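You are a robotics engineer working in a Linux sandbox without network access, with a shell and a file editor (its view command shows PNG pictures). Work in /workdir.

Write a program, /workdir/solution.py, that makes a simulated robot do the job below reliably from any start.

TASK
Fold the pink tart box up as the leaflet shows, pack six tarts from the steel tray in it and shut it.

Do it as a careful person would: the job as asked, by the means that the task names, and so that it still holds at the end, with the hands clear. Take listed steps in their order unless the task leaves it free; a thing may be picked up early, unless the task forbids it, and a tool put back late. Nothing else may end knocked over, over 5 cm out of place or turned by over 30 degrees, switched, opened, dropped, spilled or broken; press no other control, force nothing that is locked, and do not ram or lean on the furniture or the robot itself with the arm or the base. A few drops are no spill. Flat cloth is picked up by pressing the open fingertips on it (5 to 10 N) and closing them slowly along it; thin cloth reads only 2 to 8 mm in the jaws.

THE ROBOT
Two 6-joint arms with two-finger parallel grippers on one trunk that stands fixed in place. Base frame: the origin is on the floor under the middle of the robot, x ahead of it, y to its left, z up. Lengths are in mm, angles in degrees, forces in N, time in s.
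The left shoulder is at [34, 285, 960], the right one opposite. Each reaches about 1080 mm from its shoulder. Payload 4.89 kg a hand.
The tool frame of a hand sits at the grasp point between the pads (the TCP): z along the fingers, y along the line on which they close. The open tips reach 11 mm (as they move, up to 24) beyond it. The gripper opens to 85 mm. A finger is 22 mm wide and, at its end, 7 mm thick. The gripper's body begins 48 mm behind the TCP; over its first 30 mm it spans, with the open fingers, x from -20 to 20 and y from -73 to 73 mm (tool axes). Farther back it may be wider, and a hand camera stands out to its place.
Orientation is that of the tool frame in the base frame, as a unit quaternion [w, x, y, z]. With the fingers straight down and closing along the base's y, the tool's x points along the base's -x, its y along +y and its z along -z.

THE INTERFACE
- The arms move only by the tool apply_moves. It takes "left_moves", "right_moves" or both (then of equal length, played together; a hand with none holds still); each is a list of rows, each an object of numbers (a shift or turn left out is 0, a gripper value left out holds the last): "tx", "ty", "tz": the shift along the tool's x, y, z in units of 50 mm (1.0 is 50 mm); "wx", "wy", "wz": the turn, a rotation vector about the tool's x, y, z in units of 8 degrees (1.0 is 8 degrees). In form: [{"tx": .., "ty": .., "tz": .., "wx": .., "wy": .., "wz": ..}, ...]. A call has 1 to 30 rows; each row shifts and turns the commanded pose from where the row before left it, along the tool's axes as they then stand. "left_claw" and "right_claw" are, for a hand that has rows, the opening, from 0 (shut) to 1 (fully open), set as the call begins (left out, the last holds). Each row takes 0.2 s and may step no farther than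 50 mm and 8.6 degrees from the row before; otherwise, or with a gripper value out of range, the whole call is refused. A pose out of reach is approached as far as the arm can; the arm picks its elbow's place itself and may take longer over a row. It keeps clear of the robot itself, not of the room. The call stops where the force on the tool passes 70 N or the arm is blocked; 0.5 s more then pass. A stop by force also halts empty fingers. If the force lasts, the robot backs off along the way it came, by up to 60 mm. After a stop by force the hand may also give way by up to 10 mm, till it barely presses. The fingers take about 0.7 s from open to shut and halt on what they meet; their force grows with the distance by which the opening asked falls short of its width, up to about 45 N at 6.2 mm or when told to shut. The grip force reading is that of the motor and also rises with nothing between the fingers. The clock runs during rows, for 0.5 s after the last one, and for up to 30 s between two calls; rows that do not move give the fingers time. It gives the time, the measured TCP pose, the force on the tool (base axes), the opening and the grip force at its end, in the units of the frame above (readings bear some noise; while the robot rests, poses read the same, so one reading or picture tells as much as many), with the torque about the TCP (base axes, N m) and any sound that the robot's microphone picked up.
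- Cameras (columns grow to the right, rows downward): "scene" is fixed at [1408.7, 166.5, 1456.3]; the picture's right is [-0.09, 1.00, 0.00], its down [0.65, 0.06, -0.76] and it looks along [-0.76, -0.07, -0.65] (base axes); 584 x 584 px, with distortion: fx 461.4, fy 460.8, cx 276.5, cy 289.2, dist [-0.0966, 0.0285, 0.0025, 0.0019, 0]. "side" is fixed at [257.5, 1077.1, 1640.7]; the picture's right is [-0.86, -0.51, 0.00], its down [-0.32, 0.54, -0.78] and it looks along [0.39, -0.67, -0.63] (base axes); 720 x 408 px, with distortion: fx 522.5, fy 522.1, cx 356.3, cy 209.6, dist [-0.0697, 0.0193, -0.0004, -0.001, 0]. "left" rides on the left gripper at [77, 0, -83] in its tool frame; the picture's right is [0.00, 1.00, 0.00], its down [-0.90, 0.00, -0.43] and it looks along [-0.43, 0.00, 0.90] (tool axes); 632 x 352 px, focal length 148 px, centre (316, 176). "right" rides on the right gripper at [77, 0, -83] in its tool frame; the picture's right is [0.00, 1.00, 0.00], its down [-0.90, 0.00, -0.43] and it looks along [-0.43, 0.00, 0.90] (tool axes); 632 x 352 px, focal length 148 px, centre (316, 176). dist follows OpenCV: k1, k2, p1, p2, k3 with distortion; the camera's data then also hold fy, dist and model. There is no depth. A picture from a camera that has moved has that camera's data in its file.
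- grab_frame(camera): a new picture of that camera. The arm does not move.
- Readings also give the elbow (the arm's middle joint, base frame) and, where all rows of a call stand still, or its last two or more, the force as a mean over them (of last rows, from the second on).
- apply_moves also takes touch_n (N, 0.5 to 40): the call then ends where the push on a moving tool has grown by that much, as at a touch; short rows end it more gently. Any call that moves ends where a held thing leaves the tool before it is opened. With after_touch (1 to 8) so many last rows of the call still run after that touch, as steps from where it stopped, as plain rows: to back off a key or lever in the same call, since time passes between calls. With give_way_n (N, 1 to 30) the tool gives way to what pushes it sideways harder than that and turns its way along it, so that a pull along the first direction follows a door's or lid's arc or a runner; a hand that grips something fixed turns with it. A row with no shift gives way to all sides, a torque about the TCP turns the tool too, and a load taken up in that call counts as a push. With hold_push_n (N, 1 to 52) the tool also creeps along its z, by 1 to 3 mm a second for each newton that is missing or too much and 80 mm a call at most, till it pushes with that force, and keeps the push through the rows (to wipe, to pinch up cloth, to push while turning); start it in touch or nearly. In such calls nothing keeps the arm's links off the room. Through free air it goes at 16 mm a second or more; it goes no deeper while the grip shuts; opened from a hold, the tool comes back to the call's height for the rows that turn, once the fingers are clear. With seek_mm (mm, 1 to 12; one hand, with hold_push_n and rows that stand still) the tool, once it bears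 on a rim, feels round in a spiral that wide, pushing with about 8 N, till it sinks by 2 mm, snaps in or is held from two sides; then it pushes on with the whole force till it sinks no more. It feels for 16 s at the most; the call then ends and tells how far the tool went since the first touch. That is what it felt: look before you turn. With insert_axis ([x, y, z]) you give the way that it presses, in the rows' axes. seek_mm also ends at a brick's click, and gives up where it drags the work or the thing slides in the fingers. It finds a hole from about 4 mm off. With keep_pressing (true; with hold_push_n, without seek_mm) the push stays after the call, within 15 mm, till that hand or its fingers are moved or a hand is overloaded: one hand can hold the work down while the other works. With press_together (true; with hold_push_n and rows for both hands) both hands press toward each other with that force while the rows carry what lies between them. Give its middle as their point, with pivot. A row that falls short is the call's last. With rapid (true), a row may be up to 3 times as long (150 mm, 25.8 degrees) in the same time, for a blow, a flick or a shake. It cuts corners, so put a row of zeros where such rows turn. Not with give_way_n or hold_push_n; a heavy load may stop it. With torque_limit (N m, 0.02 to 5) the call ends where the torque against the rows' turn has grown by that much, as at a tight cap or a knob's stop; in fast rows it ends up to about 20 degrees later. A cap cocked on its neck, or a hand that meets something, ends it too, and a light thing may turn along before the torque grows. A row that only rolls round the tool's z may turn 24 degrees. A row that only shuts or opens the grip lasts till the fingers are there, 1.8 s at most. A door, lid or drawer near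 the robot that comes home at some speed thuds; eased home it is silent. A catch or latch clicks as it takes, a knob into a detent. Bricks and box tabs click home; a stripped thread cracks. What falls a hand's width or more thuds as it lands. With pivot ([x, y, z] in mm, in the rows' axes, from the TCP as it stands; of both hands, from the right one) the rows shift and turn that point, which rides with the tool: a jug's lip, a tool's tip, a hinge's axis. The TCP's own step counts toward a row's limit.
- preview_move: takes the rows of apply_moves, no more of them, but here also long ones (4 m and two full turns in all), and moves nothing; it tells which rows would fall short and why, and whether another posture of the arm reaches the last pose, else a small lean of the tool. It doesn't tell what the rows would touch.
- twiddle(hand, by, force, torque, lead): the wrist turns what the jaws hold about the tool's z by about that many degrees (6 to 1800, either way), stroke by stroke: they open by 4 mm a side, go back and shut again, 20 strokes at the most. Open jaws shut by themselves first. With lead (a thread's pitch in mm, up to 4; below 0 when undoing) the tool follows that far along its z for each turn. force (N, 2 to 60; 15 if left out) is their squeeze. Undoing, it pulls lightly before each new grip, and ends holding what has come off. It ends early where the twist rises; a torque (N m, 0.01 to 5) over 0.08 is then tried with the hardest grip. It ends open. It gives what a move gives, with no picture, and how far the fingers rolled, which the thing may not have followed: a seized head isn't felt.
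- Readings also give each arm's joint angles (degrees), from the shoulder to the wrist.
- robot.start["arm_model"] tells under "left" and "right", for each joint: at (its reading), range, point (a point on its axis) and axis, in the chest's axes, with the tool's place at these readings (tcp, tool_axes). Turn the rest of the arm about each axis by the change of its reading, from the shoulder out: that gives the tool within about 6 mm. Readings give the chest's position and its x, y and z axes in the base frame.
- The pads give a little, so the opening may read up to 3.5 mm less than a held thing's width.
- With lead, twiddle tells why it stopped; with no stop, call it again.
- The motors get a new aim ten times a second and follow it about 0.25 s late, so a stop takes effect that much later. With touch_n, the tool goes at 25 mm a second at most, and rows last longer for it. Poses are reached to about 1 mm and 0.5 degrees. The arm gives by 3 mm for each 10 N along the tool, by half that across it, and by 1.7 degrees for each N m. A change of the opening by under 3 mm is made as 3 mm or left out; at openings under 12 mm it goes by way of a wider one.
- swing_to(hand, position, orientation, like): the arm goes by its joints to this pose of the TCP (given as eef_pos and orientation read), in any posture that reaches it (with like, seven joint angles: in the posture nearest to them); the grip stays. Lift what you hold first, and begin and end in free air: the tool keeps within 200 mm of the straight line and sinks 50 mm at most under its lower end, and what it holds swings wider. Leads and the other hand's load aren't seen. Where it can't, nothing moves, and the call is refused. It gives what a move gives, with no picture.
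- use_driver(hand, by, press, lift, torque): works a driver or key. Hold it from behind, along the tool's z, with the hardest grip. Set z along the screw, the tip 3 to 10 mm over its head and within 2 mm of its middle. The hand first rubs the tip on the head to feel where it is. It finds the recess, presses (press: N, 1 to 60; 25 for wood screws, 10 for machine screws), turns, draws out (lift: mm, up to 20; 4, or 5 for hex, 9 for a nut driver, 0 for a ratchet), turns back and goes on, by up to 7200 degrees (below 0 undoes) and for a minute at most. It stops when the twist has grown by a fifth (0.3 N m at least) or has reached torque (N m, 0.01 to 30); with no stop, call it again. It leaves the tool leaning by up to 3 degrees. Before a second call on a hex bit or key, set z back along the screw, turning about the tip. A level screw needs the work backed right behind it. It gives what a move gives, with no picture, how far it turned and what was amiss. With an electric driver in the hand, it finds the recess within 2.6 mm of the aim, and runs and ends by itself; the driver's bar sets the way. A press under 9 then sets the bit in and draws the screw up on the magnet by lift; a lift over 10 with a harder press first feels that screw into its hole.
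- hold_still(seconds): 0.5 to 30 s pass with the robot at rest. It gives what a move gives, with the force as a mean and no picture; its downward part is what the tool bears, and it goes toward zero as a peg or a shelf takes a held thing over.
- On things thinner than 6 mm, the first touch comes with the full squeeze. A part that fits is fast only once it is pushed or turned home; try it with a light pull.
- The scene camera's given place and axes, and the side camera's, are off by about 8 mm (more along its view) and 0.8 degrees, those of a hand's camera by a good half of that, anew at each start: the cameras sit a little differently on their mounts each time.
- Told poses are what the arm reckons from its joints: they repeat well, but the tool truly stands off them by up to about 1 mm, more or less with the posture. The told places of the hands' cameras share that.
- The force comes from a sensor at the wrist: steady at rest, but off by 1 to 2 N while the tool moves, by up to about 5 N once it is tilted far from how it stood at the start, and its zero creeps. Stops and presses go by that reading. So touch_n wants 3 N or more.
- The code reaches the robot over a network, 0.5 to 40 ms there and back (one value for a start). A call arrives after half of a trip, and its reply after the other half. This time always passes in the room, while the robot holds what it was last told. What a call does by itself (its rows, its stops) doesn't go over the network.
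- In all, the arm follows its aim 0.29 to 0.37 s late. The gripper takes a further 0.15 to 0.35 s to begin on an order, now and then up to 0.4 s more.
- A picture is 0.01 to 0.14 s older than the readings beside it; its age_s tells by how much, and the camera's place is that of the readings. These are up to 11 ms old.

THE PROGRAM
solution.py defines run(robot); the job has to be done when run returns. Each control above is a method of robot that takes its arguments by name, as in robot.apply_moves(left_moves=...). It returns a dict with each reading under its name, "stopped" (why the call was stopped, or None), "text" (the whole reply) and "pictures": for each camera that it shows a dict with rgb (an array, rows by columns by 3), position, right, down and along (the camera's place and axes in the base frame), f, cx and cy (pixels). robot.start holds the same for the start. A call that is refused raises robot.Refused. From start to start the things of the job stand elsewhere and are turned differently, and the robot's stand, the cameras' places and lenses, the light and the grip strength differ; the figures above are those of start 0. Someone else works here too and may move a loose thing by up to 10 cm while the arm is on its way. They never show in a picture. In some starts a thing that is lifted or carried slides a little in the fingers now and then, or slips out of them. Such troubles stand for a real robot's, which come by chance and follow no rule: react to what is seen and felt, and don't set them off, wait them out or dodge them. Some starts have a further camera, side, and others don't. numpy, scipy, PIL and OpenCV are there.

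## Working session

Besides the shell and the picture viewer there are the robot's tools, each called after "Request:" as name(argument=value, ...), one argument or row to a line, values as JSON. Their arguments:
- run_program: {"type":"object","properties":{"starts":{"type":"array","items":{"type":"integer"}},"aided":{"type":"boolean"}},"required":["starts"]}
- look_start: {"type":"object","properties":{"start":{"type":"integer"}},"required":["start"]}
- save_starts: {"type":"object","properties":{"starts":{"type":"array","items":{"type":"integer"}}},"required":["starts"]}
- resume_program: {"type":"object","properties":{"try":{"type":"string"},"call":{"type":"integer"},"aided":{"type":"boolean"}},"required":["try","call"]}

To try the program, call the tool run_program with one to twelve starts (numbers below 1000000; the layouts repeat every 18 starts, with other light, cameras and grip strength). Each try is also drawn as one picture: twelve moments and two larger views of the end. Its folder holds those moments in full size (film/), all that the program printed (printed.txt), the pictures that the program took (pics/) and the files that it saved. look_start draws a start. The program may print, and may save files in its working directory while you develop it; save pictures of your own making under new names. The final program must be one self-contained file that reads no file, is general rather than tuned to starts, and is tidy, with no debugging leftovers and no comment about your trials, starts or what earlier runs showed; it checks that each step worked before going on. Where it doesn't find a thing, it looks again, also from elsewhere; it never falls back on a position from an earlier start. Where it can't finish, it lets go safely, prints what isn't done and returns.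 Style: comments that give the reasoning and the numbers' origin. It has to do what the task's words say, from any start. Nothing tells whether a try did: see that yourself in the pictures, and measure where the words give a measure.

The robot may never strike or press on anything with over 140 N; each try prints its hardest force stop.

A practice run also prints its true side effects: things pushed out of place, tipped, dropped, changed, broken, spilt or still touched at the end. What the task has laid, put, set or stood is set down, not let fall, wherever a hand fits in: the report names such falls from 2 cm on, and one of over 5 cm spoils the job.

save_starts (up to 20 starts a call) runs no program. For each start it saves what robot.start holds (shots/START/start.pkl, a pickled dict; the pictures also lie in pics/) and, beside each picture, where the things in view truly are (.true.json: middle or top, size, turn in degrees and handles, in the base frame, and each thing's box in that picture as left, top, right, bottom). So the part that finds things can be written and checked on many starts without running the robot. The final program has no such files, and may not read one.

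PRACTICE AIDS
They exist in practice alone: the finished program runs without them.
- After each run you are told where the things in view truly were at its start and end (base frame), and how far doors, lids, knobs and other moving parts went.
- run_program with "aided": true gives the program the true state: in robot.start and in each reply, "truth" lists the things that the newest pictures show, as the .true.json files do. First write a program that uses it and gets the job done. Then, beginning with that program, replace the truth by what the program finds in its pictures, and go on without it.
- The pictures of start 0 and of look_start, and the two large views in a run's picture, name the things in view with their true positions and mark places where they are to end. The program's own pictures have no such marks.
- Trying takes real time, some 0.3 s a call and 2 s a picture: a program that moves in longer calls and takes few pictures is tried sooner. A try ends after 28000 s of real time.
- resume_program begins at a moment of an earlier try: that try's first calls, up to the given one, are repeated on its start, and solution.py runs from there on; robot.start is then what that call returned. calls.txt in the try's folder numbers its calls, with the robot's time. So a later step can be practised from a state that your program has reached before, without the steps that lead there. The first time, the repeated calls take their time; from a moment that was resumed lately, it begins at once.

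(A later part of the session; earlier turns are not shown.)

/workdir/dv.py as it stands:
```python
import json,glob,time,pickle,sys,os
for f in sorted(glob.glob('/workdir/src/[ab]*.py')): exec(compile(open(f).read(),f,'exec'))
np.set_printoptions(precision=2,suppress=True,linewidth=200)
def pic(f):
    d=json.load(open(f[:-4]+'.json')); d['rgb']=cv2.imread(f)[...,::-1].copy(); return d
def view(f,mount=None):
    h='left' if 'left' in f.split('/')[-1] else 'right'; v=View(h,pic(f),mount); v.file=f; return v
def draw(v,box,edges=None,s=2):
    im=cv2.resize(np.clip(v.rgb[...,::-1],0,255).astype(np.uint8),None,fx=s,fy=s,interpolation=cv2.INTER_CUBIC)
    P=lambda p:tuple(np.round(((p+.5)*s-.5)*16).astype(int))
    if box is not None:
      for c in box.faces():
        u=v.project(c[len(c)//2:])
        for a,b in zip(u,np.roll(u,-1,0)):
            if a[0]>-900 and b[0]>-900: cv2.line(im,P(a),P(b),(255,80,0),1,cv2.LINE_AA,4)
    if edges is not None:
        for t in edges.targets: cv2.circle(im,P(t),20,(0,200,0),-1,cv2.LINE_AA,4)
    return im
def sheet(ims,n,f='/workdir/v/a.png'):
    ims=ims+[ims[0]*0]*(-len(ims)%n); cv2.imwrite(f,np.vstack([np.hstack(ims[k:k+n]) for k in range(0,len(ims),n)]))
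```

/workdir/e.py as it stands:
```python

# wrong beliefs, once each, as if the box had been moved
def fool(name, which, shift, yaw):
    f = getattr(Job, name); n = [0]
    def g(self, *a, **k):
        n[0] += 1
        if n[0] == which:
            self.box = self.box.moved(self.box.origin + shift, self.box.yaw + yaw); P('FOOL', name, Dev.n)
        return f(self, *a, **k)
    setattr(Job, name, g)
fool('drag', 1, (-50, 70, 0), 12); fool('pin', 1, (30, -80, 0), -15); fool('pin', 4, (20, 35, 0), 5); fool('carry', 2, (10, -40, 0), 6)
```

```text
truly, at the start (base frame, mm): pink tart box middle [811.0, 294.0, 741.0], turned -21.0 degrees; tart middle [790.0, -61.0, 754.0], turned 71.0 degrees; pink tart box inside top [812.0, 296.0, 742.0], turned -21.0 degrees; tart middle [793.0, -139.0, 754.0], turned 25.0 degrees; tart middle [710.0, -64.0, 754.0], turned 48.0 degrees; tart middle [713.0, -143.0, 754.0], turned 2.0 degrees; tart middle [707.0, 15.0, 754.0], turned 94.0 degrees; tart middle [787.0, 18.0, 754.0], turned 117.0 degrees; pink tart box left front ear middle [656.0, 244.0, 741.0], turned to -0.0 degrees (shut 90.0, open 0.0); pink tart box left side middle [692.0, 339.0, 741.0], turned to 0.0 degrees (shut 90.0, open 0.0); pink tart box front wall middle [775.0, 199.0, 741.0], turned to -0.0 degrees (shut 90.0, open 0.0); pink tart box wall top middle [765.0, 172.0, 741.0], turned to -0.0 degrees (shut 90.0, open 0.0); steel tray middle [750.0, -62.0, 746.0], turned 2.0 degrees; pink tart box inner wall middle [755.0, 145.0, 741.0], turned to -0.0 degrees (shut 90.0, open 0.0); pink tart box left back ear middle [728.0, 434.0, 741.0], turned to 0.0 degrees (shut 90.0, open 0.0); pink tart box back wall middle [847.0, 390.0, 741.0], turned to -0.0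 degrees (shut 90.0, open 0.0)
truly, at the end (base frame, mm): pink tart box middle [747.0, 186.0, 741.0], turned 0.0 degrees; tart middle [801.0, 216.0, 753.0], turned 117.0 degrees; pink tart box inside top [747.0, 187.0, 742.0], turned 0.0 degrees; tart middle [746.0, 218.0, 753.0], turned 71.0 degrees; tart middle [746.0, 163.0, 753.0], turned 94.0 degrees; tart middle [690.0, 217.0, 753.0], turned 48.0 degrees; pink tart box wall top middle [746.0, 113.0, 794.0], turned to 91.4 degrees (shut 90.0, open 0.0); pink tart box lid middle [747.0, 192.0, 794.0], turned to 92.0 degrees (shut 90.0, open 0.0); pink tart box lid flap middle [746.0, 120.0, 773.0], turned to 87.8 degrees (shut 90.0, open 0.0); pink tart box inner wall middle [746.0, 116.0, 768.0], turned to 87.8 degrees (shut 90.0, open 0.0); pink tart box front wall middle [746.0, 110.0, 768.0], turned to 89.5 degrees (shut 90.0, open 0.0); pink tart box left front ear middle [674.0, 113.0, 767.0], turned to 89.6 degrees (shut 90.0, open 0.0); pink tart box right front ear middle [818.0, 113.0, 767.0], turned to 89.6 degrees (shut 90.0, open 0.0); pink tart box left lid wing middle [651.0, 189.0, 774.0], turned to 93.9 degrees (shut 90.0, open 0.0); pink tart box right lid wing middle [842.0, 188.0, 774.0], turned to 94.1 degrees (shut 90.0, open 0.0); pink tart box left side middle [645.0, 186.0, 768.0], turned to 90.0 degrees (shut 90.0, open 0.0)
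truly, parts that move: pink tart box left front ear turns from 90 (shut) to 0 (open) degrees: -0 at the start, -79.8 to 165.4 on the way, 89.6 at the end; pink tart box left side turns from 90 (shut) to 0 (open) degrees: 0 at the start, -0.6 to 163.9 on the way, 90 at the end; pink tart box front wall turns from 90 (shut) to 0 (open) degrees: -0 at the start, -0.1 to 90.1 on the way, 89.5 at the end; pink tart box wall top turns from 90 (shut) to 0 (open) degrees: -0 at the start, -0 to 132.4 on the way, 91.4 at the end; pink tart box inner wall turns from 90 (shut) to 0 (open) degrees: -0 at the start, -0 to 106.8 on the way, 87.8 at the end; pink tart box left back ear turns from 90 (shut) to 0 (open) degrees: 0 at the start, -79.8 to 167 on the way, 89.5 at the end; pink tart box back wall turns from 90 (shut) to 0 (open) degrees: -0 at the start, -2.5 to 90.5 on the way, 90.5 at the end; pink tart box right front ear turns from 90 (shut) to 0 (open) degrees: -0 at the start, -79.6 to 165.7 on the way, 89.6 at the end
Trouble: the box has been moved.
Trouble: the inner wall has caught on something.
The box is folded, packed with six tarts and shut.

start 113: the program ran to its end; ended at 613 s after 353 calls; force stops 0; side effects: none; picture: runs/057_start113/film.png
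truly, at the start (base frame, mm): pink tart box middle [710.0, 94.0, 741.0], turned -4.0 degrees; tart middle [726.0, -171.0, 754.0], turned -43.0 degrees; pink tart box inside top [710.0, 96.0, 742.0], turned -4.0 degrees; tart middle [807.0, -249.0, 754.0], turned 26.0 degrees; tart middle [649.0, -253.0, 754.0], turned -66.0 degrees; tart middle [805.0, -169.0, 754.0], turned 3.0 degrees; tart middle [647.0, -173.0, 754.0], turned -89.0 degrees; tart middle [728.0, -251.0, 754.0], turned -20.0 degrees; steel tray middle [727.0, -211.0, 746.0], turned -89.0 degrees; pink tart box left back ear middle [590.0, 204.0, 741.0], turned to 0.0 degrees (shut 90.0, open 0.0); pink tart box left side middle [583.0, 103.0, 741.0], turned to 0.0 degrees (shut 90.0, open 0.0); pink tart box left lid wing middle [607.0, 305.0, 741.0], turned to 0.0 degrees (shut 90.0, open 0.0); pink tart box back wall middle [717.0, 196.0, 741.0], turned to -0.0 degrees (shut 90.0, open 0.0); pink tart box lid middle [724.0, 293.0, 741.0], turned to 0.0 degrees (shut 90.0, open 0.0); pink tart box left front ear middle [576.0, 1.0, 741.0], turned to -0.0 degrees (shut 90.0, open 0.0); pink tart box front wall middle [703.0, -7.0, 741.0], turned to -0.0 degrees (shut 90.0, open 0.0)
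truly, at the end (base frame, mm): pink tart box middle [645.0, 59.0, 741.0], turned 0.0 degrees; tart middle [702.0, 91.0, 753.0], turned 4.0 degrees; pink tart box inside top [645.0, 60.0, 742.0], turned 0.0 degrees; tart middle [645.0, 90.0, 753.0], turned 26.0 degrees; tart middle [701.0, 36.0, 753.0], turned -42.0 degrees; tart middle [645.0, 35.0, 753.0], turned -19.0 degrees; tart middle [589.0, 89.0, 753.0], turned -88.0 degrees; tart middle [589.0, 35.0, 753.0], turned -65.0 degrees; pink tart box wall top middle [645.0, -14.0, 794.0], turned to 91.4 degrees (shut 90.0, open 0.0); pink tart box lid middle [645.0, 65.0, 794.0], turned to 92.3 degrees (shut 90.0, open 0.0); pink tart box lid flap middle [645.0, -7.0, 772.0], turned to 87.5 degrees (shut 90.0, open 0.0); pink tart box inner wall middle [645.0, -11.0, 768.0], turned to 87.8 degrees (shut 90.0, open 0.0); pink tart box front wall middle [645.0, -17.0, 768.0], turned to 89.5 degrees (shut 90.0, open 0.0); pink tart box left front ear middle [574.0, -15.0, 767.0], turned to 89.6 degrees (shut 90.0, open 0.0); pink tart box right front ear middle [717.0, -14.0, 767.0], turned to 89.6 degrees (shut 90.0, open 0.0); pink tart box left lid wing middle [549.0, 61.0, 774.0], turned to 93.6 degrees (shut 90.0, open 0.0)
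truly, parts that move: pink tart box left back ear turns from 90 (shut) to 0 (open) degrees: 0 at the start, -79.8 to 166.1 on the way, 89.5 at the end; pink tart box left side turns from 90 (shut) to 0 (open) degrees: 0 at the start, -1.5 to 163.8 on the way, 90 at the end; pink tart box left lid wing turns from 90 (shut) to 0 (open) degrees: 0 at the start, -1.5 to 172 on the way, 93.6 at the end; pink tart box back wall turns from 90 (shut) to 0 (open) degrees: -0 at the start, -0.1 to 90.5 on the way, 87.7 at the end; pink tart box lid turns from 90 (shut) to 0 (open) degrees: 0 at the start, -0.4 to 92.3 on the way, 92.3 at the end; pink tart box left front ear turns from 90 (shut) to 0 (open) degrees: -0 at the start, -79.8 to 163.6 on the way, 89.6 at the end; pink tart box front wall turns from 90 (shut) to 0 (open) degrees: -0 at the start, -0.1 to 90 on the way, 89.5 at the end; pink tart box inner wall turns from 90 (shut) to 0 (open) degrees: -0 at the start, -0 to 106.6 on the way, 87.8 at the end
The box is folded, packed with six tarts and shut.

start 114: the program ran to its end; ended at 649 s after 352 calls; force stops 0; side effects: none; picture: runs/057_start114/film.png
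truly, at the start (base frame, mm): pink tart box middle [777.0, 85.0, 741.0], turned 22.0 degrees; tart middle [756.0, -310.0, 754.0], turned -52.0 degrees; pink tart box inside top [777.0, 86.0, 742.0], turned 22.0 degrees; tart middle [812.0, -212.0, 754.0], turned -29.0 degrees; tart middle [735.0, -233.0, 754.0], turned -75.0 degrees; tart middle [833.0, -289.0, 754.0], turned -6.0 degrees; tart middle [888.0, -191.0, 754.0], turned 17.0 degrees; tart middle [909.0, -269.0, 754.0], turned 40.0 degrees; pink tart box left back ear middle [622.0, 132.0, 741.0], turned to 0.0 degrees (shut 90.0, open 0.0); pink tart box left lid wing middle [594.0, 230.0, 741.0], turned to 0.0 degrees (shut 90.0, open 0.0); pink tart box left side middle [659.0, 38.0, 741.0], turned to 0.0 degrees (shut 90.0, open 0.0); pink tart box back wall middle [740.0, 179.0, 741.0], turned to -0.0 degrees (shut 90.0, open 0.0); pink tart box lid middle [704.0, 270.0, 741.0], turned to 0.0 degrees (shut 90.0, open 0.0); pink tart box lid flap middle [670.0, 357.0, 741.0], turned to 0.0 degrees (shut 90.0, open 0.0); pink tart box left front ear middle [696.0, -57.0, 741.0], turned to -0.0 degrees (shut 90.0, open 0.0); steel tray middle [822.0, -251.0, 746.0], turned -75.0 degrees
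truly, at the end (base frame, mm): pink tart box middle [697.0, 59.0, 741.0], turned 0.0 degrees; tart middle [753.0, 90.0, 753.0], turned 39.0 degrees; pink tart box inside top [697.0, 60.0, 742.0], turned 0.0 degrees; tart middle [696.0, 90.0, 753.0], turned 16.0 degrees; tart middle [753.0, 35.0, 753.0], turned -6.0 degrees; tart middle [699.0, 36.0, 753.0], turned -29.0 degrees; tart middle [638.0, 89.0, 753.0], turned -52.0 degrees; tart middle [640.0, 36.0, 753.0], turned -76.0 degrees; pink tart box wall top middle [697.0, -14.0, 794.0], turned to 88.5 degrees (shut 90.0, open 0.0); pink tart box lid middle [697.0, 65.0, 794.0], turned to 91.9 degrees (shut 90.0, open 0.0); pink tart box lid flap middle [697.0, -7.0, 773.0], turned to 87.9 degrees (shut 90.0, open 0.0); pink tart box inner wall middle [697.0, -11.0, 768.0], turned to 90.7 degrees (shut 90.0, open 0.0); pink tart box front wall middle [697.0, -17.0, 768.0], turned to 89.5 degrees (shut 90.0, open 0.0); pink tart box left front ear middle [625.0, -14.0, 767.0], turned to 89.6 degrees (shut 90.0, open 0.0); pink tart box right front ear middle [769.0, -15.0, 767.0], turned to 89.6 degrees (shut 90.0, open 0.0); pink tart box left lid wing middle [601.0, 62.0, 774.0], turned to 93.8 degrees (shut 90.0, open 0.0)
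truly, parts that move: pink tart box left back ear turns from 90 (shut) to 0 (open) degrees: 0 at the start, -79.8 to 166.8 on the way, 90 at the end; pink tart box left lid wing turns from 90 (shut) to 0 (open) degrees: 0 at the start, -1.7 to 172 on the way, 93.8 at the end; pink tart box left side turns from 90 (shut) to 0 (open) degrees: 0 at the start, -1.4 to 163.7 on the way, 89.9 at the end; pink tart box back wall turns from 90 (shut) to 0 (open) degrees: -0 at the start, -0.1 to 90.5 on the way, 87.7 at the end; pink tart box lid turns from 90 (shut) to 0 (open) degrees: 0 at the start, -0.1 to 92.1 on the way, 91.9 at the end; pink tart box lid flap turns from 90 (shut) to 0 (open) degrees: 0 at the start, 0 to 135.6 on the way, 87.9 at the end; pink tart box left front ear turns from 90 (shut) to 0 (open) degrees: -0 at the start, -79.8 to 164.9 on the way, 89.6 at the end; pink tart box inner wall turns from 90 (shut) to 0 (open) degrees: -0 at the start, -0 to 107.2 on the way, 90.7 at the end
Trouble: the box has been moved.
The box is folded, packed with six tarts and shut.

start 115: the program ran to its end; ended at 610 s after 343 calls; force stops 0; side effects: none; picture: runs/057_start115/film.png
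truly, at the start (base frame, mm): pink tart box middle [774.0, 88.0, 741.0], turned 8.0 degrees; tart middle [767.0, -261.0, 754.0], turned -82.0 degrees; pink tart box inside top [774.0, 89.0, 742.0], turned 8.0 degrees; tart middle [844.0, -282.0, 754.0], turned -36.0 degrees; tart middle [941.0, -225.0, 754.0], turned -13.0 degrees; tart middle [864.0, -205.0, 754.0], turned -59.0 degrees; tart middle [788.0, -184.0, 754.0], turned -105.0 degrees; tart middle [920.0, -302.0, 754.0], turned 10.0 degrees; pink tart box left side middle [648.0, 71.0, 741.0], turned to -0.0 degrees (shut 90.0, open 0.0); pink tart box left back ear middle [635.0, 172.0, 741.0], turned to -0.0 degrees (shut 90.0, open 0.0); pink tart box left front ear middle [661.0, -30.0, 741.0], turned to -0.0 degrees (shut 90.0, open 0.0); pink tart box left lid wing middle [631.0, 274.0, 741.0], turned to 0.0 degrees (shut 90.0, open 0.0); pink tart box back wall middle [761.0, 189.0, 741.0], turned to 0.0 degrees (shut 90.0, open 0.0); pink tart box front wall middle [788.0, -13.0, 741.0], turned to -0.0 degrees (shut 90.0, open 0.0); pink tart box wall top middle [791.0, -42.0, 741.0], turned to 0.0 degrees (shut 90.0, open 0.0); pink tart box lid middle [748.0, 286.0, 741.0], turned to -0.0 degrees (shut 90.0, open 0.0)
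truly, at the end (base frame, mm): pink tart box middle [694.0, 58.0, 741.0], turned 0.0 degrees; tart middle [750.0, 90.0, 753.0], turned -13.0 degrees; pink tart box inside top [694.0, 60.0, 742.0], turned 0.0 degrees; tart middle [694.0, 90.0, 753.0], turned 10.0 degrees; tart middle [752.0, 36.0, 753.0], turned -59.0 degrees; tart middle [694.0, 36.0, 753.0], turned -35.0 degrees; tart middle [638.0, 90.0, 753.0], turned -104.0 degrees; tart middle [638.0, 35.0, 753.0], turned -81.0 degrees; pink tart box wall top middle [695.0, -15.0, 794.0], turned to 91.4 degrees (shut 90.0, open 0.0); pink tart box lid middle [694.0, 65.0, 794.0], turned to 92.2 degrees (shut 90.0, open 0.0); pink tart box lid flap middle [695.0, -8.0, 772.0], turned to 87.6 degrees (shut 90.0, open 0.0); pink tart box inner wall middle [695.0, -11.0, 768.0], turned to 87.8 degrees (shut 90.0, open 0.0); pink tart box front wall middle [695.0, -18.0, 768.0], turned to 89.5 degrees (shut 90.0, open 0.0); pink tart box right front ear middle [766.0, -14.0, 767.0], turned to 89.6 degrees (shut 90.0, open 0.0); pink tart box left front ear middle [623.0, -15.0, 767.0], turned to 89.6 degrees (shut 90.0, open 0.0); pink tart box right lid wing middle [790.0, 62.0, 774.0], turned to 93.8 degrees (shut 90.0, open 0.0)
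truly, parts that move: pink tart box left side turns from 90 (shut) to 0 (open) degrees: -0 at the start, -1.3 to 163.6 on the way, 90.1 at the end; pink tart box left back ear turns from 90 (shut) to 0 (open) degrees: -0 at the start, -79.8 to 166.4 on the way, 89.5 at the end; pink tart box left front ear turns from 90 (shut) to 0 (open) degrees: -0 at the start, -79.8 to 167 on the way, 89.6 at the end; pink tart box left lid wing turns from 90 (shut) to 0 (open) degrees: 0 at the start, -1.6 to 172 on the way, 93.5 at the end; pink tart box back wall turns from 90 (shut) to 0 (open) degrees: 0 at the start, -0.3 to 90.5 on the way, 87.7 at the end; pink tart box front wall turns from 90 (shut) to 0 (open) degrees: -0 at the start, -0.1 to 90 on the way, 89.5 at the end; pink tart box wall top turns from 90 (shut) to 0 (open) degrees: 0 at the start, 0 to 130 on the way, 91.4 at the end; pink tart box lid turns from 90 (shut) to 0 (open) degrees: -0 at the start, -0.1 to 92.2 on the way, 92.2 at the end
The box is folded, packed with six tarts and shut.

start 116: the program ran to its end; ended at 653 s after 367 calls; force stops 0; side effects: none; picture: runs/057_start116/film.png
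truly, at the start (base frame, mm): pink tart box middle [727.0, 31.0, 741.0], turned 17.0 degrees; tart middle [595.0, -290.0, 754.0], turned -85.0 degrees; pink tart box inside top [727.0, 32.0, 742.0], turned 17.0 degrees; tart middle [670.0, -315.0, 754.0], turned -39.0 degrees; tart middle [621.0, -214.0, 754.0], turned -108.0 degrees; tart middle [771.0, -265.0, 754.0], turned -16.0 degrees; tart middle [745.0, -340.0, 754.0], turned 7.0 degrees; tart middle [696.0, -240.0, 754.0], turned -62.0 degrees; pink tart box back wall middle [698.0, 128.0, 741.0], turned to -0.0 degrees (shut 90.0, open 0.0); pink tart box left back ear middle [576.0, 91.0, 741.0], turned to 0.0 degrees (shut 90.0, open 0.0); pink tart box left side middle [605.0, -6.0, 741.0], turned to 0.0 degrees (shut 90.0, open 0.0); pink tart box lid middle [670.0, 222.0, 741.0], turned to 0.0 degrees (shut 90.0, open 0.0); pink tart box left lid wing middle [556.0, 191.0, 741.0], turned to 0.0 degrees (shut 90.0, open 0.0); pink tart box front wall middle [756.0, -67.0, 741.0], turned to -0.0 degrees (shut 90.0, open 0.0); pink tart box right back ear middle [820.0, 164.0, 741.0], turned to 0.0 degrees (shut 90.0, open 0.0); pink tart box right side middle [849.0, 67.0, 741.0], turned to 0.0 degrees (shut 90.0, open 0.0)
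truly, at the end (base frame, mm): pink tart box middle [645.0, 55.0, 741.0], turned 0.0 degrees; tart middle [702.0, 90.0, 753.0], turned -56.0 degrees; pink tart box inside top [645.0, 57.0, 742.0], turned 0.0 degrees; tart middle [642.0, 86.0, 753.0], turned 7.0 degrees; tart middle [699.0, 31.0, 753.0], turned -62.0 degrees; tart middle [644.0, 32.0, 753.0], turned -39.0 degrees; tart middle [587.0, 86.0, 753.0], turned -108.0 degrees; tart middle [588.0, 32.0, 753.0], turned -84.0 degrees; pink tart box wall top middle [645.0, -18.0, 794.0], turned to 88.4 degrees (shut 90.0, open 0.0); pink tart box lid middle [645.0, 62.0, 794.0], turned to 91.9 degrees (shut 90.0, open 0.0); pink tart box lid flap middle [645.0, -11.0, 773.0], turned to 87.8 degrees (shut 90.0, open 0.0); pink tart box inner wall middle [645.0, -15.0, 768.0], turned to 90.8 degrees (shut 90.0, open 0.0); pink tart box front wall middle [645.0, -21.0, 768.0], turned to 89.5 degrees (shut 90.0, open 0.0); pink tart box left front ear middle [573.0, -18.0, 767.0], turned to 89.6 degrees (shut 90.0, open 0.0); pink tart box right front ear middle [717.0, -17.0, 767.0], turned to 89.6 degrees (shut 90.0, open 0.0); pink tart box left lid wing middle [549.0, 57.0, 774.0], turned to 93.8 degrees (shut 90.0, open 0.0)
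truly, parts that move: pink tart box back wall turns from 90 (shut) to 0 (open) degrees: -0 at the start, -0.1 to 90.5 on the way, 87.6 at the end; pink tart box left back ear turns from 90 (shut) to 0 (open) degrees: 0 at the start, -79.8 to 167.6 on the way, 89.5 at the end; pink tart box left side turns from 90 (shut) to 0 (open) degrees: 0 at the start, -0.9 to 163.8 on the way, 89.9 at the end; pink tart box lid turns from 90 (shut) to 0 (open) degrees: 0 at the start, -0.2 to 92.1 on the way, 91.9 at the end; pink tart box left lid wing turns from 90 (shut) to 0 (open) degrees: 0 at the start, -0.5 to 172 on the way, 93.8 at the end; pink tart box front wall turns from 90 (shut) to 0 (open) degrees: -0 at the start, -0.1 to 90.1 on the way, 89.5 at the end; pink tart box right back ear turns from 90 (shut) to 0 (open) degrees: 0 at the start, -79.8 to 166.1 on the way, 90 at the end; pink tart box right side turns from 90 (shut) to 0 (open) degrees: 0 at the start, 0 to 163.5 on the way, 89.9 at the end
Trouble: the tart is no longer there.
The box is folded, packed with six tarts and shut.

start 117: the program ran to its end; ended at 640 s after 360 calls; force stops 0; side effects: none; picture: runs/057_start117/film.png
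truly, at the start (base frame, mm): pink tart box middle [780.0, 136.0, 741.0], turned -10.0 degrees; tart middle [772.0, -214.0, 754.0], turned 85.0 degrees; pink tart box inside top [780.0, 137.0, 742.0], turned -10.0 degrees; tart middle [750.0, -138.0, 754.0], turned 131.0 degrees; tart middle [673.0, -161.0, 754.0], turned 108.0 degrees; tart middle [795.0, -290.0, 754.0], turned 39.0 degrees; tart middle [696.0, -236.0, 754.0], turned 62.0 degrees; tart middle [718.0, -312.0, 754.0], turned 16.0 degrees; pink tart box left side middle [654.0, 158.0, 741.0], turned to 0.0 degrees (shut 90.0, open 0.0); pink tart box left front ear middle [637.0, 58.0, 741.0], turned to -0.0 degrees (shut 90.0, open 0.0); pink tart box left back ear middle [672.0, 258.0, 741.0], turned to 0.0 degrees (shut 90.0, open 0.0); steel tray middle [734.0, -225.0, 746.0], turned 16.0 degrees; pink tart box left lid wing middle [700.0, 356.0, 741.0], turned to 0.0 degrees (shut 90.0, open 0.0); pink tart box front wall middle [762.0, 36.0, 741.0], turned to -0.0 degrees (shut 90.0, open 0.0); pink tart box back wall middle [798.0, 236.0, 741.0], turned to -0.0 degrees (shut 90.0, open 0.0); pink tart box wall top middle [757.0, 7.0, 741.0], turned to -0.0 degrees (shut 90.0, open 0.0)
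truly, at the end (base frame, mm): pink tart box middle [696.0, 59.0, 741.0], turned 0.0 degrees; tart middle [752.0, 90.0, 753.0], turned 39.0 degrees; pink tart box inside top [696.0, 61.0, 742.0], turned 0.0 degrees; tart middle [698.0, 91.0, 753.0], turned 131.0 degrees; tart middle [753.0, 36.0, 753.0], turned 85.0 degrees; tart middle [696.0, 38.0, 753.0], turned 108.0 degrees; tart middle [642.0, 92.0, 753.0], turned 17.0 degrees; tart middle [640.0, 37.0, 753.0], turned 62.0 degrees; pink tart box wall top middle [696.0, -14.0, 794.0], turned to 90.0 degrees (shut 90.0, open 0.0); pink tart box lid middle [696.0, 65.0, 794.0], turned to 91.8 degrees (shut 90.0, open 0.0); pink tart box lid flap middle [696.0, -7.0, 773.0], turned to 88.0 degrees (shut 90.0, open 0.0); pink tart box inner wall middle [696.0, -11.0, 768.0], turned to 89.2 degrees (shut 90.0, open 0.0); pink tart box front wall middle [696.0, -17.0, 768.0], turned to 89.5 degrees (shut 90.0, open 0.0); pink tart box left front ear middle [624.0, -14.0, 767.0], turned to 89.6 degrees (shut 90.0, open 0.0); pink tart box right front ear middle [768.0, -14.0, 767.0], turned to 89.6 degrees (shut 90.0, open 0.0); pink tart box left lid wing middle [600.0, 62.0, 774.0], turned to 93.7 degrees (shut 90.0, open 0.0)
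truly, parts that move: pink tart box left side turns from 90 (shut) to 0 (open) degrees: 0 at the start, -0.7 to 163.6 on the way, 90 at the end; pink tart box left front ear turns from 90 (shut) to 0 (open) degrees: -0 at the start, -79.8 to 165.7 on the way, 89.6 at the end; pink tart box left back ear turns from 90 (shut) to 0 (open) degrees: 0 at the start, -79.8 to 168.3 on the way, 89.8 at the end; pink tart box left lid wing turns from 90 (shut) to 0 (open) degrees: 0 at the start, -1.3 to 172 on the way, 93.7 at the end; pink tart box front wall turns from 90 (shut) to 0 (open) degrees: -0 at the start, -0.1 to 90 on the way, 89.5 at the end; pink tart box back wall turns from 90 (shut) to 0 (open) degrees: -0 at the start, -0.1 to 90.5 on the way, 87.7 at the end; pink tart box wall top turns from 90 (shut) to 0 (open) degrees: -0 at the start, -0 to 134 on the way, 90 at the end; pink tart box inner wall turns from 90 (shut) to 0 (open) degrees: -0 at the start, -0 to 106.5 on the way, 89.2 at the end
Trouble: the tart has slipped out of the fingers.
The box is folded, packed with six tarts and shut.
```

```bash
cd /workdir; cmp solution.py final_v2.py && echo same
python3 - <<'E'
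import glob,cv2,numpy as np
rows=[]
for d in sorted(glob.glob('runs/057_*')):
    fs=sorted(f for f in glob.glob(d+'/pics/*right.png'))[-4:]
    ims=[cv2.imread(f)[30:290,140:540] for f in (fs[0],fs[3])]
    cv2.putText(ims[0],d.split('_')[-1],(4,18),0,.6,(255,255,255),2); rows.append(np.hstack(ims))
cv2.imwrite('v/a.png',np.hstack([np.vstack(rows[:6]),np.vstack(rows[6:])]))
E
sed -n 200,300p runs/057_start106/calls.txt | cut -c1-140; cat rp.py
```

```text
same
200 408.8 s apply_moves
201 408.8 s grab_frame
202 409.8 s apply_moves
203 411.4 s apply_moves
204 413.3 s apply_moves
205 414.2 s apply_moves
206 415.2 s hold_still
207 416.2 s apply_moves
208 416.2 s grab_frame
209 420.5 s apply_moves
210 420.5 s grab_frame
211 422.1 s apply_moves
212 422.1 s grab_frame
213 423.0 s apply_moves
214 424.2 s apply_moves
215 426.6 s apply_moves
216 429.1 s apply_moves
217 429.1 s grab_frame
218 430.7 s apply_moves
219 430.7 s grab_frame
220 434.5 s apply_moves
221 434.5 s grab_frame
222 437.7 s apply_moves
223 437.8 s grab_frame
224 438.6 s apply_moves
225 440.2 s apply_moves
226 442.2 s apply_moves
227 443.3 s hold_still
228 444.3 s apply_moves
229 444.3 s grab_frame
230 448.2 s apply_moves
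231 448.2 s grab_frame
232 449.6 s apply_moves
233 449.6 s grab_frame
234 450.5 s apply_moves
235 451.7 s apply_moves
236 454.3 s apply_moves
237 456.8 s apply_moves
238 456.8 s grab_frame
239 458.4 s apply_moves
240 458.4 s grab_frame
241 462.2 s apply_moves
242 462.2 s grab_frame
243 465.5 s apply_moves
244 465.5 s grab_frame
245 466.3 s apply_moves
246 468.0 s apply_moves
247 470.2 s apply_moves
248 471.0 s apply_moves
249 472.0 s hold_still
250 473.0 s apply_moves
251 473.0 s grab_frame
252 476.3 s apply_moves
253 476.3 s grab_frame
254 477.7 s apply_moves
255 477.8 s grab_frame
256 478.6 s apply_moves
257 479.8 s apply_moves
258 482.2 s apply_moves
259 484.7 s apply_moves
260 484.7 s grab_frame
261 486.3 s apply_moves
262 486.3 s grab_frame
263 490.1 s apply_moves
264 490.1 s grab_frame
265 493.3 s apply_moves
266 493.3 s grab_frame
267 494.2 s apply_moves
268 495.8 s apply_moves
269 497.8 s apply_moves
270 498.6 s apply_moves
271 499.6 s hold_still
272 500.7 s apply_moves
273 500.7 s grab_frame
274 505.1 s apply_moves
275 505.1 s grab_frame
276 506.1 s apply_moves
277 506.1 s grab_frame
278 507.0 s apply_moves
279 508.2 s apply_moves
280 510.6 s apply_moves
281 513.1 s apply_moves
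282 513.1 s grab_frame
283 514.7 s apply_moves
284 514.7 s grab_frame
285 518.5 s apply_moves
286 518.5 s grab_frame
287 521.5 s apply_moves
288 521.5 s grab_frame
289 522.4 s apply_moves
290 524.0 s apply_moves
291 526.0 s apply_moves
292 527.0 s hold_still
293 528.0 s apply_moves
294 528.0 s grab_frame
295 531.9 s apply_moves
296 531.9 s grab_frame
297 533.6 s apply_moves
298 533.6 s grab_frame
299 534.4 s apply_moves
300 535.6 s apply_moves
# rp.py RUNDIR [m|c] [calls...] [draw] [big]: replay Job.measure / confirm offline
from dv import *
for f in sorted(glob.glob('/workdir/src/[cd]*.py')): exec(compile(open(f).read(),f,'exec'))
def short(n): return ''.join(w[0] for w in n.split()) if n not in ('lid', 'flap') else n
def pics(d):
    calls=[int(l.split()[0]) for l in open(d+'/calls.txt') if 'grab_frame' in l]
    fs=[f for f in sorted(glob.glob(d+'/pics/*.png')) if not f.split('/')[-1].startswith('000')]
    return dict(zip(calls[::-1],fs[::-1]))
def pview(d,n,mounts,op=True):
    f=pics(d)[n]; v=View('left' if 'left' in f.split('/')[-1] else 'right',pic(f),mounts,op); v.file=f; return v
def load(f):
    d=os.path.dirname(f); bd,mounts,creases,vs,truth,tb=pickle.load(open(f,'rb'))
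    j=Job.__new__(Job); j.box=Box([0,0,0],0); bd['angles']={**j.box.angles,**bd['angles']}; j.box.__dict__.update(bd); j.mounts=mounts
    return j,[pview(d,n,mounts,op) for n,op in vs],creases,truth,tb
if __name__=='__main__':
    ims=[]
    for d in sorted(glob.glob(f'runs/{sys.argv[1]}*')):
      ns=[int(a) for a in sys.argv[2:] if a.isdigit()]; kinds='m' if 'm' in sys.argv else 'c' if 'c' in sys.argv else '[mc]'
      for f in sorted(glob.glob(f'{d}/{kinds}[0-9]*.pkl'),key=lambda f:f[-7:]):
        n=int(f[-7:-4])
        if ns and n not in ns: continue
        j,vs,creases,truth,tb=load(f); q=[]; F=j.fit; prior=j.box
        j.fit=lambda *a:(q.append(F(*a)),q[-1])[1]
        if f[-8]=='m': j.measure(vs,creases)
        else: j.fit(j.box,vs)
        b=q[-1][0]
        print(d[5:],f[-8:-4],f'q{q[-1][1]:.2f} d{b.distance(prior):.1f}',(b.origin[:2]-tb['centre'][:2]).round(1) if tb else '',round(b.yaw-tb['yaw'],1) if tb else '',*[f"{short(k)}={b.angles[k]:.0f}/{truth.get(k,999):.0f}" for k in creases])
        ims+=[draw(v,b,Edges(v,b,1.5),3)[:800,400:1500] if 'big' in sys.argv else draw(v,b,Edges(v,b,1.5))[:600,200:1064] for v in vs]
    if 'draw' in sys.argv: sheet(ims,min(2,len(ims)))
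```

View /workdir/v/a.png

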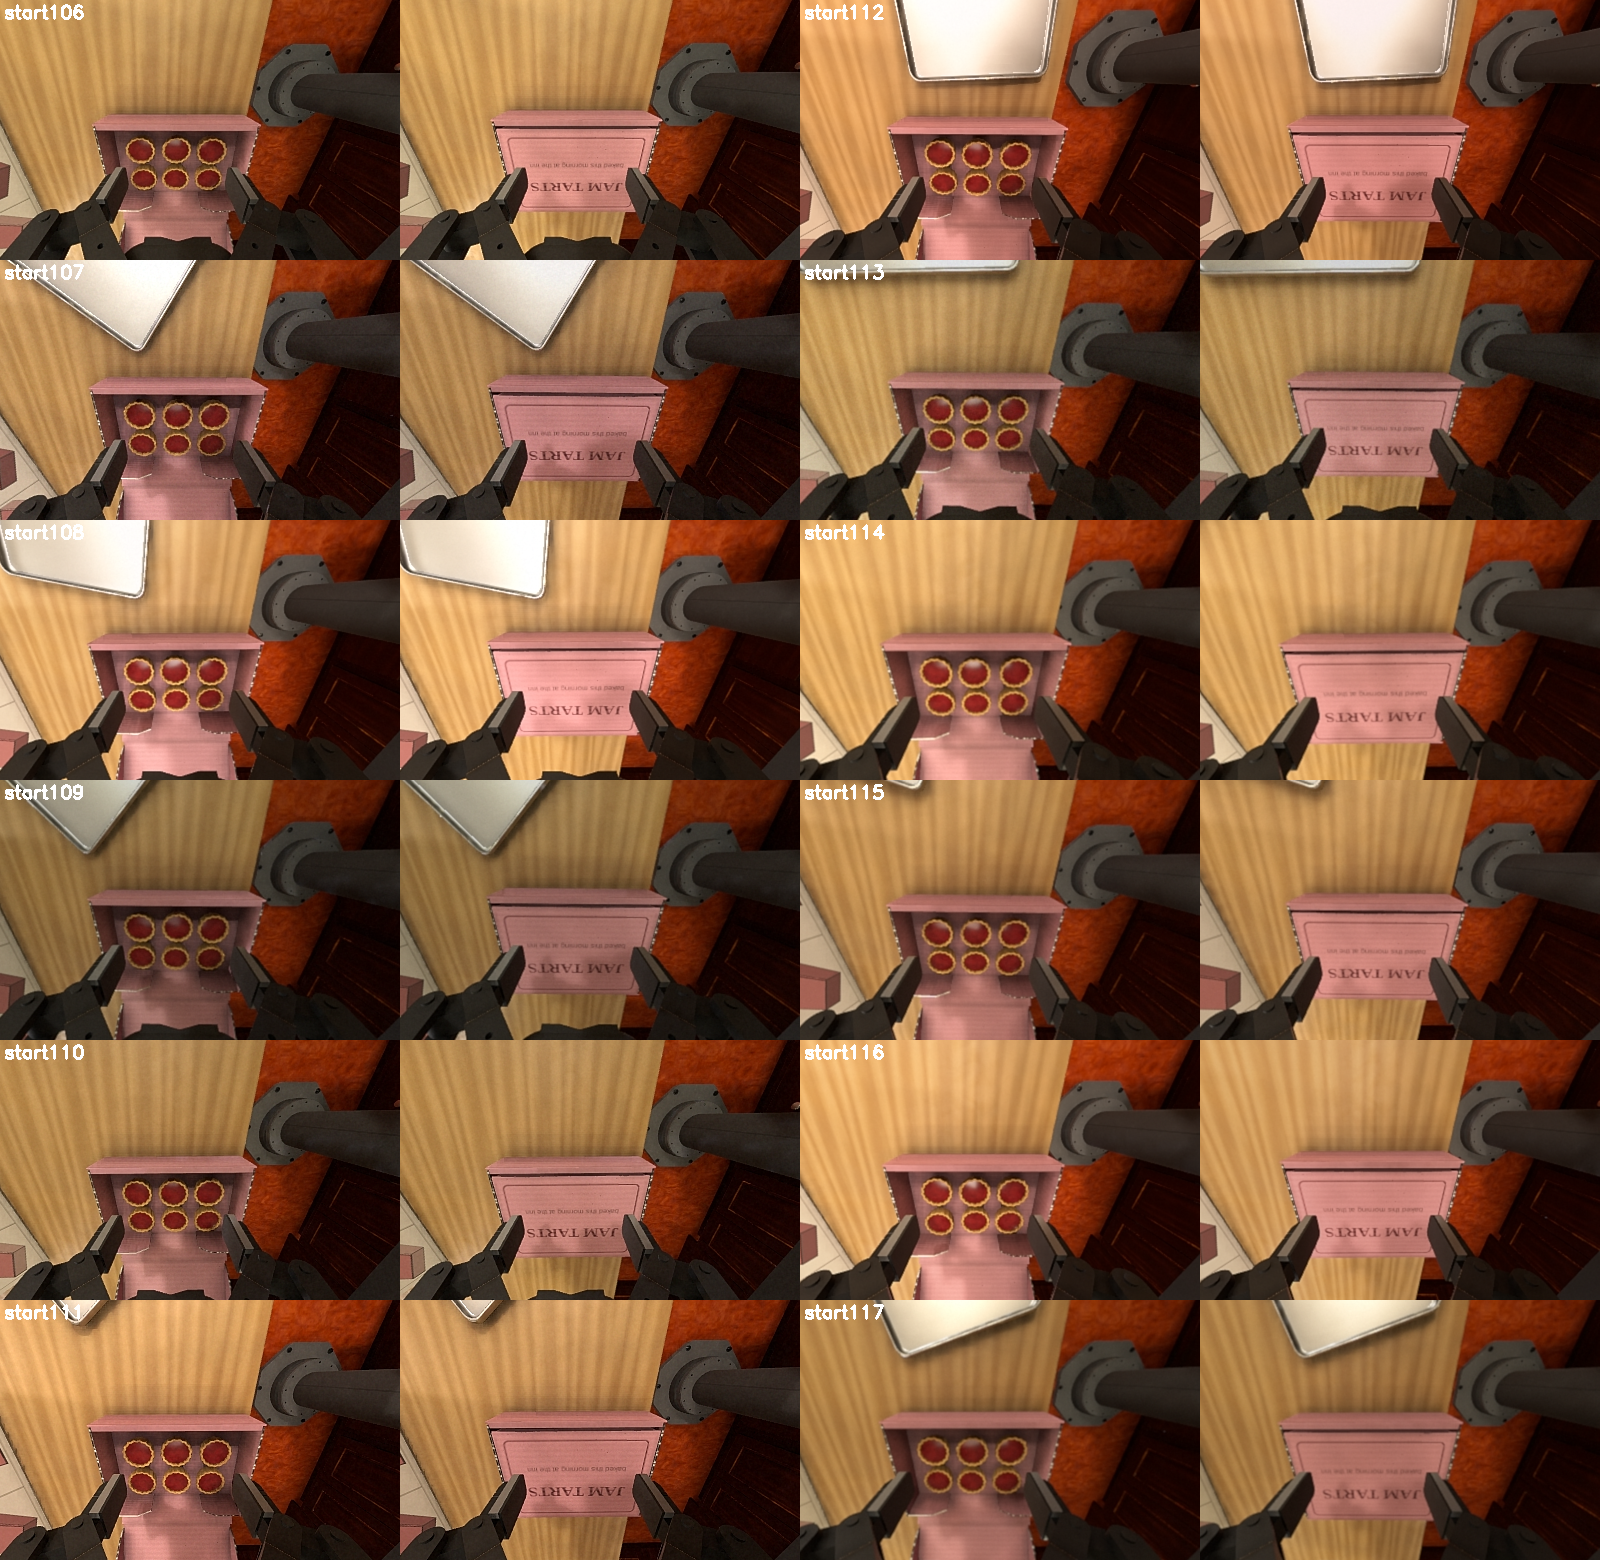

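```bash
cd /workdir; cat dev.py; cat mk.py; ls runs | tail -50 | tr '\n' ' '
```

```text
# ================================================================= dev wrapper (not in the final file)
import pickle, time, sys, traceback
np.set_printoptions(precision=1, suppress=True, linewidth=200)
TN = {'left side': 'near side', 'right side': 'far side', 'left lid wing': 'near wing', 'right lid wing': 'far wing', 'lid flap': 'flap',
      'left front ear': 'near front ear', 'right front ear': 'far front ear', 'left back ear': 'near back ear', 'right back ear': 'far back ear'}
def short(n): return {'front wall': 'FW', 'lid': 'lid', 'flap': 'flap'}.get(n) or ''.join(w[0] for w in n.split())
class Dev:
    truth = {}; seen = {}; box = None; n = 0; job = None; tarts = []; fresh = {}; views = []; fmax = 0
def where(k=1):
    fr = sys._getframe(); names = []
    while fr:
        if isinstance(fr.f_locals.get('self'), Job) and fr.f_lineno < DEVLINE: names.append(f'{fr.f_code.co_name}:{fr.f_lineno}')
        fr = fr.f_back
    return '<'.join([n for n in names if not n.startswith(('travel', 'views_from', 'confirm', 'bear'))][:k])
def D(*a): print(re.sub(r'  +', ' ', ' '.join(map(str, a))), file=open('detail.txt', 'a'))
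def P(*a): print(re.sub(r'  +', ' ', ' '.join(map(str, a)))); D(*a)
DEVLINE = sys._getframe().f_lineno - 25
_call = Arms.call
def call(self, control, **a):
    _call(self, control, **a); Dev.n += 1; r = self.now
    if control == 'grab_frame':
        if Dev.last != 'grab_frame': Dev.fresh = {}
        Dev.tarts = [t for t in r.get('truth', []) if t['name'] == 'tart']; Dev.views.append(Dev.n)
    Dev.last = control
    for t in r.get('truth', []):
        n = t['name'].replace('pink tart box ', ''); n = TN.get(n, n)
        if 'now' in t: Dev.truth[n] = Dev.fresh[n] = t['now']
        if n == 'pink tart box': Dev.box = t
    msg = (r['text'].split('clock')[0] + (r['stopped'] or '')).strip()
    heard = [l for l in r['text'].splitlines() if 'heard' in l]
    if control == 'apply_moves':
        hs = [h for h in HANDS if h + '_moves' in a]; b = Dev.job.box
        ch = {k: round(v) for k, v in Dev.truth.items() if abs(Dev.seen.get(k, 0) - v) > 1.5}; Dev.seen.update(ch)
        line = f"#{Dev.n} {r['clock']} {where()} " + ' '.join(
            f"{h[0]}{b.from_base(self.pose(h)[0] + 24 * self.pose(h)[1][:, 2]).round()}F{(self.force(h) @ b.axes).round()}w{self.width(h):.0f}" for h in hs).replace('.', '') \
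            + (f" g{r['right_gripper_force']}" if 'carry' in where() else '') + (' STOP' + r['stopped'][14:17] + r['stopped'].split(': ')[-1][:12] if r['stopped'] else '') + ' ' + ' '.join(f'{short(k)}={v}' for k, v in ch.items())
        D(line, msg[:100] if not r['stopped'] else '', *heard)
        if (msg and 'as much as was asked' not in msg and 'held thing' not in msg) or any('click' not in l for l in heard): print('!!', line[:100], '|', msg[:140], *heard)
Dev.last = ''; Arms.call = call
_fit = fit_box
def fit_box(*a, **k):
    out = _fit(*a, **k); Dev.share = out[1]; Dev.fitted = out[0]; return out
def dump(self, views, creases, kind):
    pickle.dump((self.box.__dict__, self.mounts, creases, [(n, v.open) for n, v in zip(Dev.views[-len(views):], views)], dict(Dev.truth), Dev.box), open(f'{kind}{Dev.n:03d}.pkl', 'wb'))
_vi = View.__init__
def vi(self, hand, picture, mounts, jaws_open=True): _vi(self, hand, picture, mounts, jaws_open); self.open = jaws_open
View.__init__ = vi
_measure = Job.measure
def measure(self, views, creases=()):
    t = time.time(); prior = self.box; dump(self, views, creases, 'm'); ok = _measure(self, views, creases)
    b = self.box if ok else Dev.fitted; s = f"  see#{Dev.n} q{Dev.share:.2f} {time.time() - t:.0f}s"; odd = Dev.share < 0.8
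    if Dev.box:
        e = b.origin - [*Dev.box['centre'][:2], 740]; s += f" err{e} {b.yaw - Dev.box['yaw']:.1f}"; odd |= self.mounts is not None and (np.hypot(*e[:2]) > 4.5 or abs(b.yaw - Dev.box['yaw']) > 1)
    else: s += f" at{b.origin} {b.yaw:.1f}"
    odd |= b.distance(prior) > 20 or any(abs(b.angles[k] - Dev.fresh[k]) > (30 if k in EARS else 7) for k in creases if k in Dev.fresh)
    (P if odd else D)(s, *[f"{short(k)}={b.angles[k]:.0f}" + (f"/{Dev.truth[k]:.0f}" + ('' if k in Dev.fresh else '?') if k in Dev.truth else '') for k in creases])
    return ok
Job.measure = measure
_unmoved = Job.unmoved
def unmoved(self, *hands):
    global best_of
    B = best_of
    def spy(box, others, views):
        dump(self, views, (), 'c'); ag = lambda b: sum(v.agreement(b) for v in views); g = max(map(ag, others)) - ag(box)
        (P if g > -150 else D)(f'  confirm#{Dev.n} {where()} gain{g:.0f}'); return B(box, others, views)
    best_of = spy; ok = _unmoved(self, *hands); best_of = B
    return ok
Job.unmoved = unmoved
_ft = find_tarts
def find_tarts(view, middle, span):
    out = _ft(view, middle, span); T = [t['centre'] for t in Dev.tarts]
    D(f'  tarts#{Dev.n} span{span} n{len(out)}', *[(t - min(T, key=lambda c: apart(c, t))).round(1) if T else t.round() for t in out]); return out
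def run(robot):
    steps = list(STEPS); nm = lambda f: getattr(f, '__name__', None) or f'pack{f.keywords["count"]}'; names = [nm(s[1]) for s in STEPS]
    if RESUME:
        Dev.n, name, state = pickle.loads(bytes.fromhex(RESUME)); steps = steps[names.index(name):]; robot.start.setdefault('arm_model', state.pop('model'))
    job = Dev.job = Job(robot)
    if RESUME:
        bd = state.pop('box'); bd['angles'] = {**job.box.angles, **bd['angles']}; job.box.__dict__.update(bd); aim = state.pop('aim'); job.arms.aim.update({h: aim[h] for h in state['pins']}); job.__dict__.update(state)
    def noisy(step):
        def f(job):
            try: step(job)
            except Trouble as e:
                P(f'TROUBLE #{Dev.n}', e, *[f'{f.name}:{f.lineno}' for f in traceback.extract_tb(e.__traceback__)][1:3]); raise
        return f
    for what, step, creases in steps:
        name = nm(step)
        pickle.dump((Dev.n, name, {**{k: v for k, v in job.__dict__.items() if k not in ('robot', 'arms', 'box')}, 'box': job.box.__dict__, 'aim': job.arms.aim, 'model': robot.start['arm_model']}), open(f'state_{name}.pkl', 'wb'))
        D(f'== {name} #{Dev.n} t={job.arms.now["clock"]}', job.box.origin, round(job.box.yaw, 1))
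        if name == UNTIL: break
        if not attempt(job, noisy(step), creases, TRIES): P('GAVE UP', name); break
    P('end clicks', job.arms.clicks, *[f'{short(k)}={v:.0f}' for k, v in job.box.angles.items() if k in BACK + LID_FLAPS])
#!/usr/bin/env python3
# mk.py [final] | [resume RUN STEP] [until STEP]
import sys,glob,pickle
a=sys.argv[1:]; src=''.join(open(f).read() for f in sorted(glob.glob('/workdir/src/*.py')))
if 'final' not in a:
    res=''; until=a[a.index('until')+1] if 'until' in a else ''
    if 'resume' in a:
        k=a.index('resume'); d=glob.glob(f'/workdir/runs/{a[k+1]}*')[0]; f=glob.glob(f'{d}/**/state_{a[k+2]}.pkl',recursive=True)[0]
        res=open(f,'rb').read(); import pickletools
        print('resume try',d.split('/')[-1],'call',[x[1] for x in pickletools.genops(res) if x[0].name.startswith('BININT')][0]); res=res.hex()
    src+=open('/workdir/dev.py').read()+f'\nRESUME={res!r}\nUNTIL={until!r}\nCHEAT={"cheat" in a}\nTRIES={1 if "once" in a else 2 if "twice" in a else 5}\n'
    if 'extra' in a: src+=open('/workdir/e.py').read()
compile(src,'solution.py','exec'); open('/workdir/solution.py','w').write(src)
040_start5 041_start5 042_start5 043_start5 044_start5 045_start5 046_start5 047_start5 048_start4 048_start5 049_start4 050_start0 050_start1 050_start13 050_start15 050_start2 050_start3 051_start3 052_start10 052_start14 052_start3 052_start6 052_start7 052_start8 053_start11 053_start12 053_start16 053_start17 053_start9 054_start12 054_start17 055_start12 056_start100 056_start101 056_start102 056_start103 056_start104 056_start105 057_start106 057_start107 057_start108 057_start109 057_start110 057_start111 057_start112 057_start113 057_start114 057_start115 057_start116 057_start117 
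```

```bash
cd /workdir; python3 - <<'E'
import glob
for d in sorted(glob.glob('runs/05[67]_*')):
    L=[l.split() for l in open(d+'/calls.txt') if l[0].isdigit()]
    out=[]
    for i,l in enumerate(L):
        if l[3]=='hold_still' and L[i-1][3]!='hold_still':
            j=i-1
            while L[j][3]!='grab_frame': j-=1
            k=i
            while L[k][3]=='hold_still': k+=1
            out.append(f"{l[0]}:"+'/'.join(f"{float(L[m][1])-float(L[m-1][1]):.1f}" for m in range(j+3,i))+'h'*(k-i))
    print(d[-3:],' '.join(out))
E
```

```text
100 213:2.0h 234:1.8h 255:1.8h 276:1.8h 295:1.8h 316:1.8h 337:2.8hh
101 254:2.6h 275:2.4h 296:2.6h 318:2.4/0.8h 339:2.6hh 363:2.4h
102 208:1.8h 230:2.5/0.8h 251:2.4h 272:2.5h 303:2.1h 325:2.2/0.9h 346:2.5hh
103 223:1.8h 244:1.8h 265:2.6h 287:2.0/0.8h 308:2.4h 329:2.6hh
104 190:1.9h 211:2.1h 232:2.1h 253:2.1h 274:1.9h 293:1.8h 312:1.9h 333:1.9h
105 223:1.9h 257:1.8h 278:2.1h 299:1.8h 320:1.8h 341:1.9h
106 206:1.9/0.9h 227:2.0h 249:2.2/0.8h 271:2.0/0.8h 292:2.0h 313:2.0h
107 209:1.8h 231:2.0/0.9h 253:1.9/0.9h 275:1.9/0.9h 296:2.6h 317:2.5h
108 250:1.8h 271:1.8h 293:2.1/0.8h 314:2.0h 336:2.0/0.8h 357:1.9h
109 205:1.9h 226:2.3h 247:1.9h 268:1.9h 289:2.0h 310:1.8h
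110 369:2.2/0.9h 390:1.9h 412:2.0/0.9h 433:2.1h 455:2.0/0.9h 476:1.9h
111 205:2.2h 226:2.0h 247:2.0h 268:2.0h 289:2.0h 310:2.0h
112 269:1.9/0.9h 290:2.1h 312:2.1/0.9h 333:1.8h 354:2.0h 375:1.8h
113 218:2.4h 239:1.8h 260:1.8h 282:2.1/0.8h 303:1.8h 324:1.8h
114 218:1.9h 239:2.6h 260:1.8h 281:2.9h 302:1.9h 323:2.6h
115 204:2.5h 226:2.1/0.8h 248:2.1/0.8h 270:2.4/0.9h 291:2.1h 314:2.6/1.5/0.8h
116 228:2.0h 250:1.8h 271:2.6hh 295:2.4h 316:2.0h 338:3.3/0.8h
117 206:2.0/0.8h 227:1.8h 248:2.0h 269:1.8h 290:1.8h 309:2.0h 331:2.1/0.8h
```

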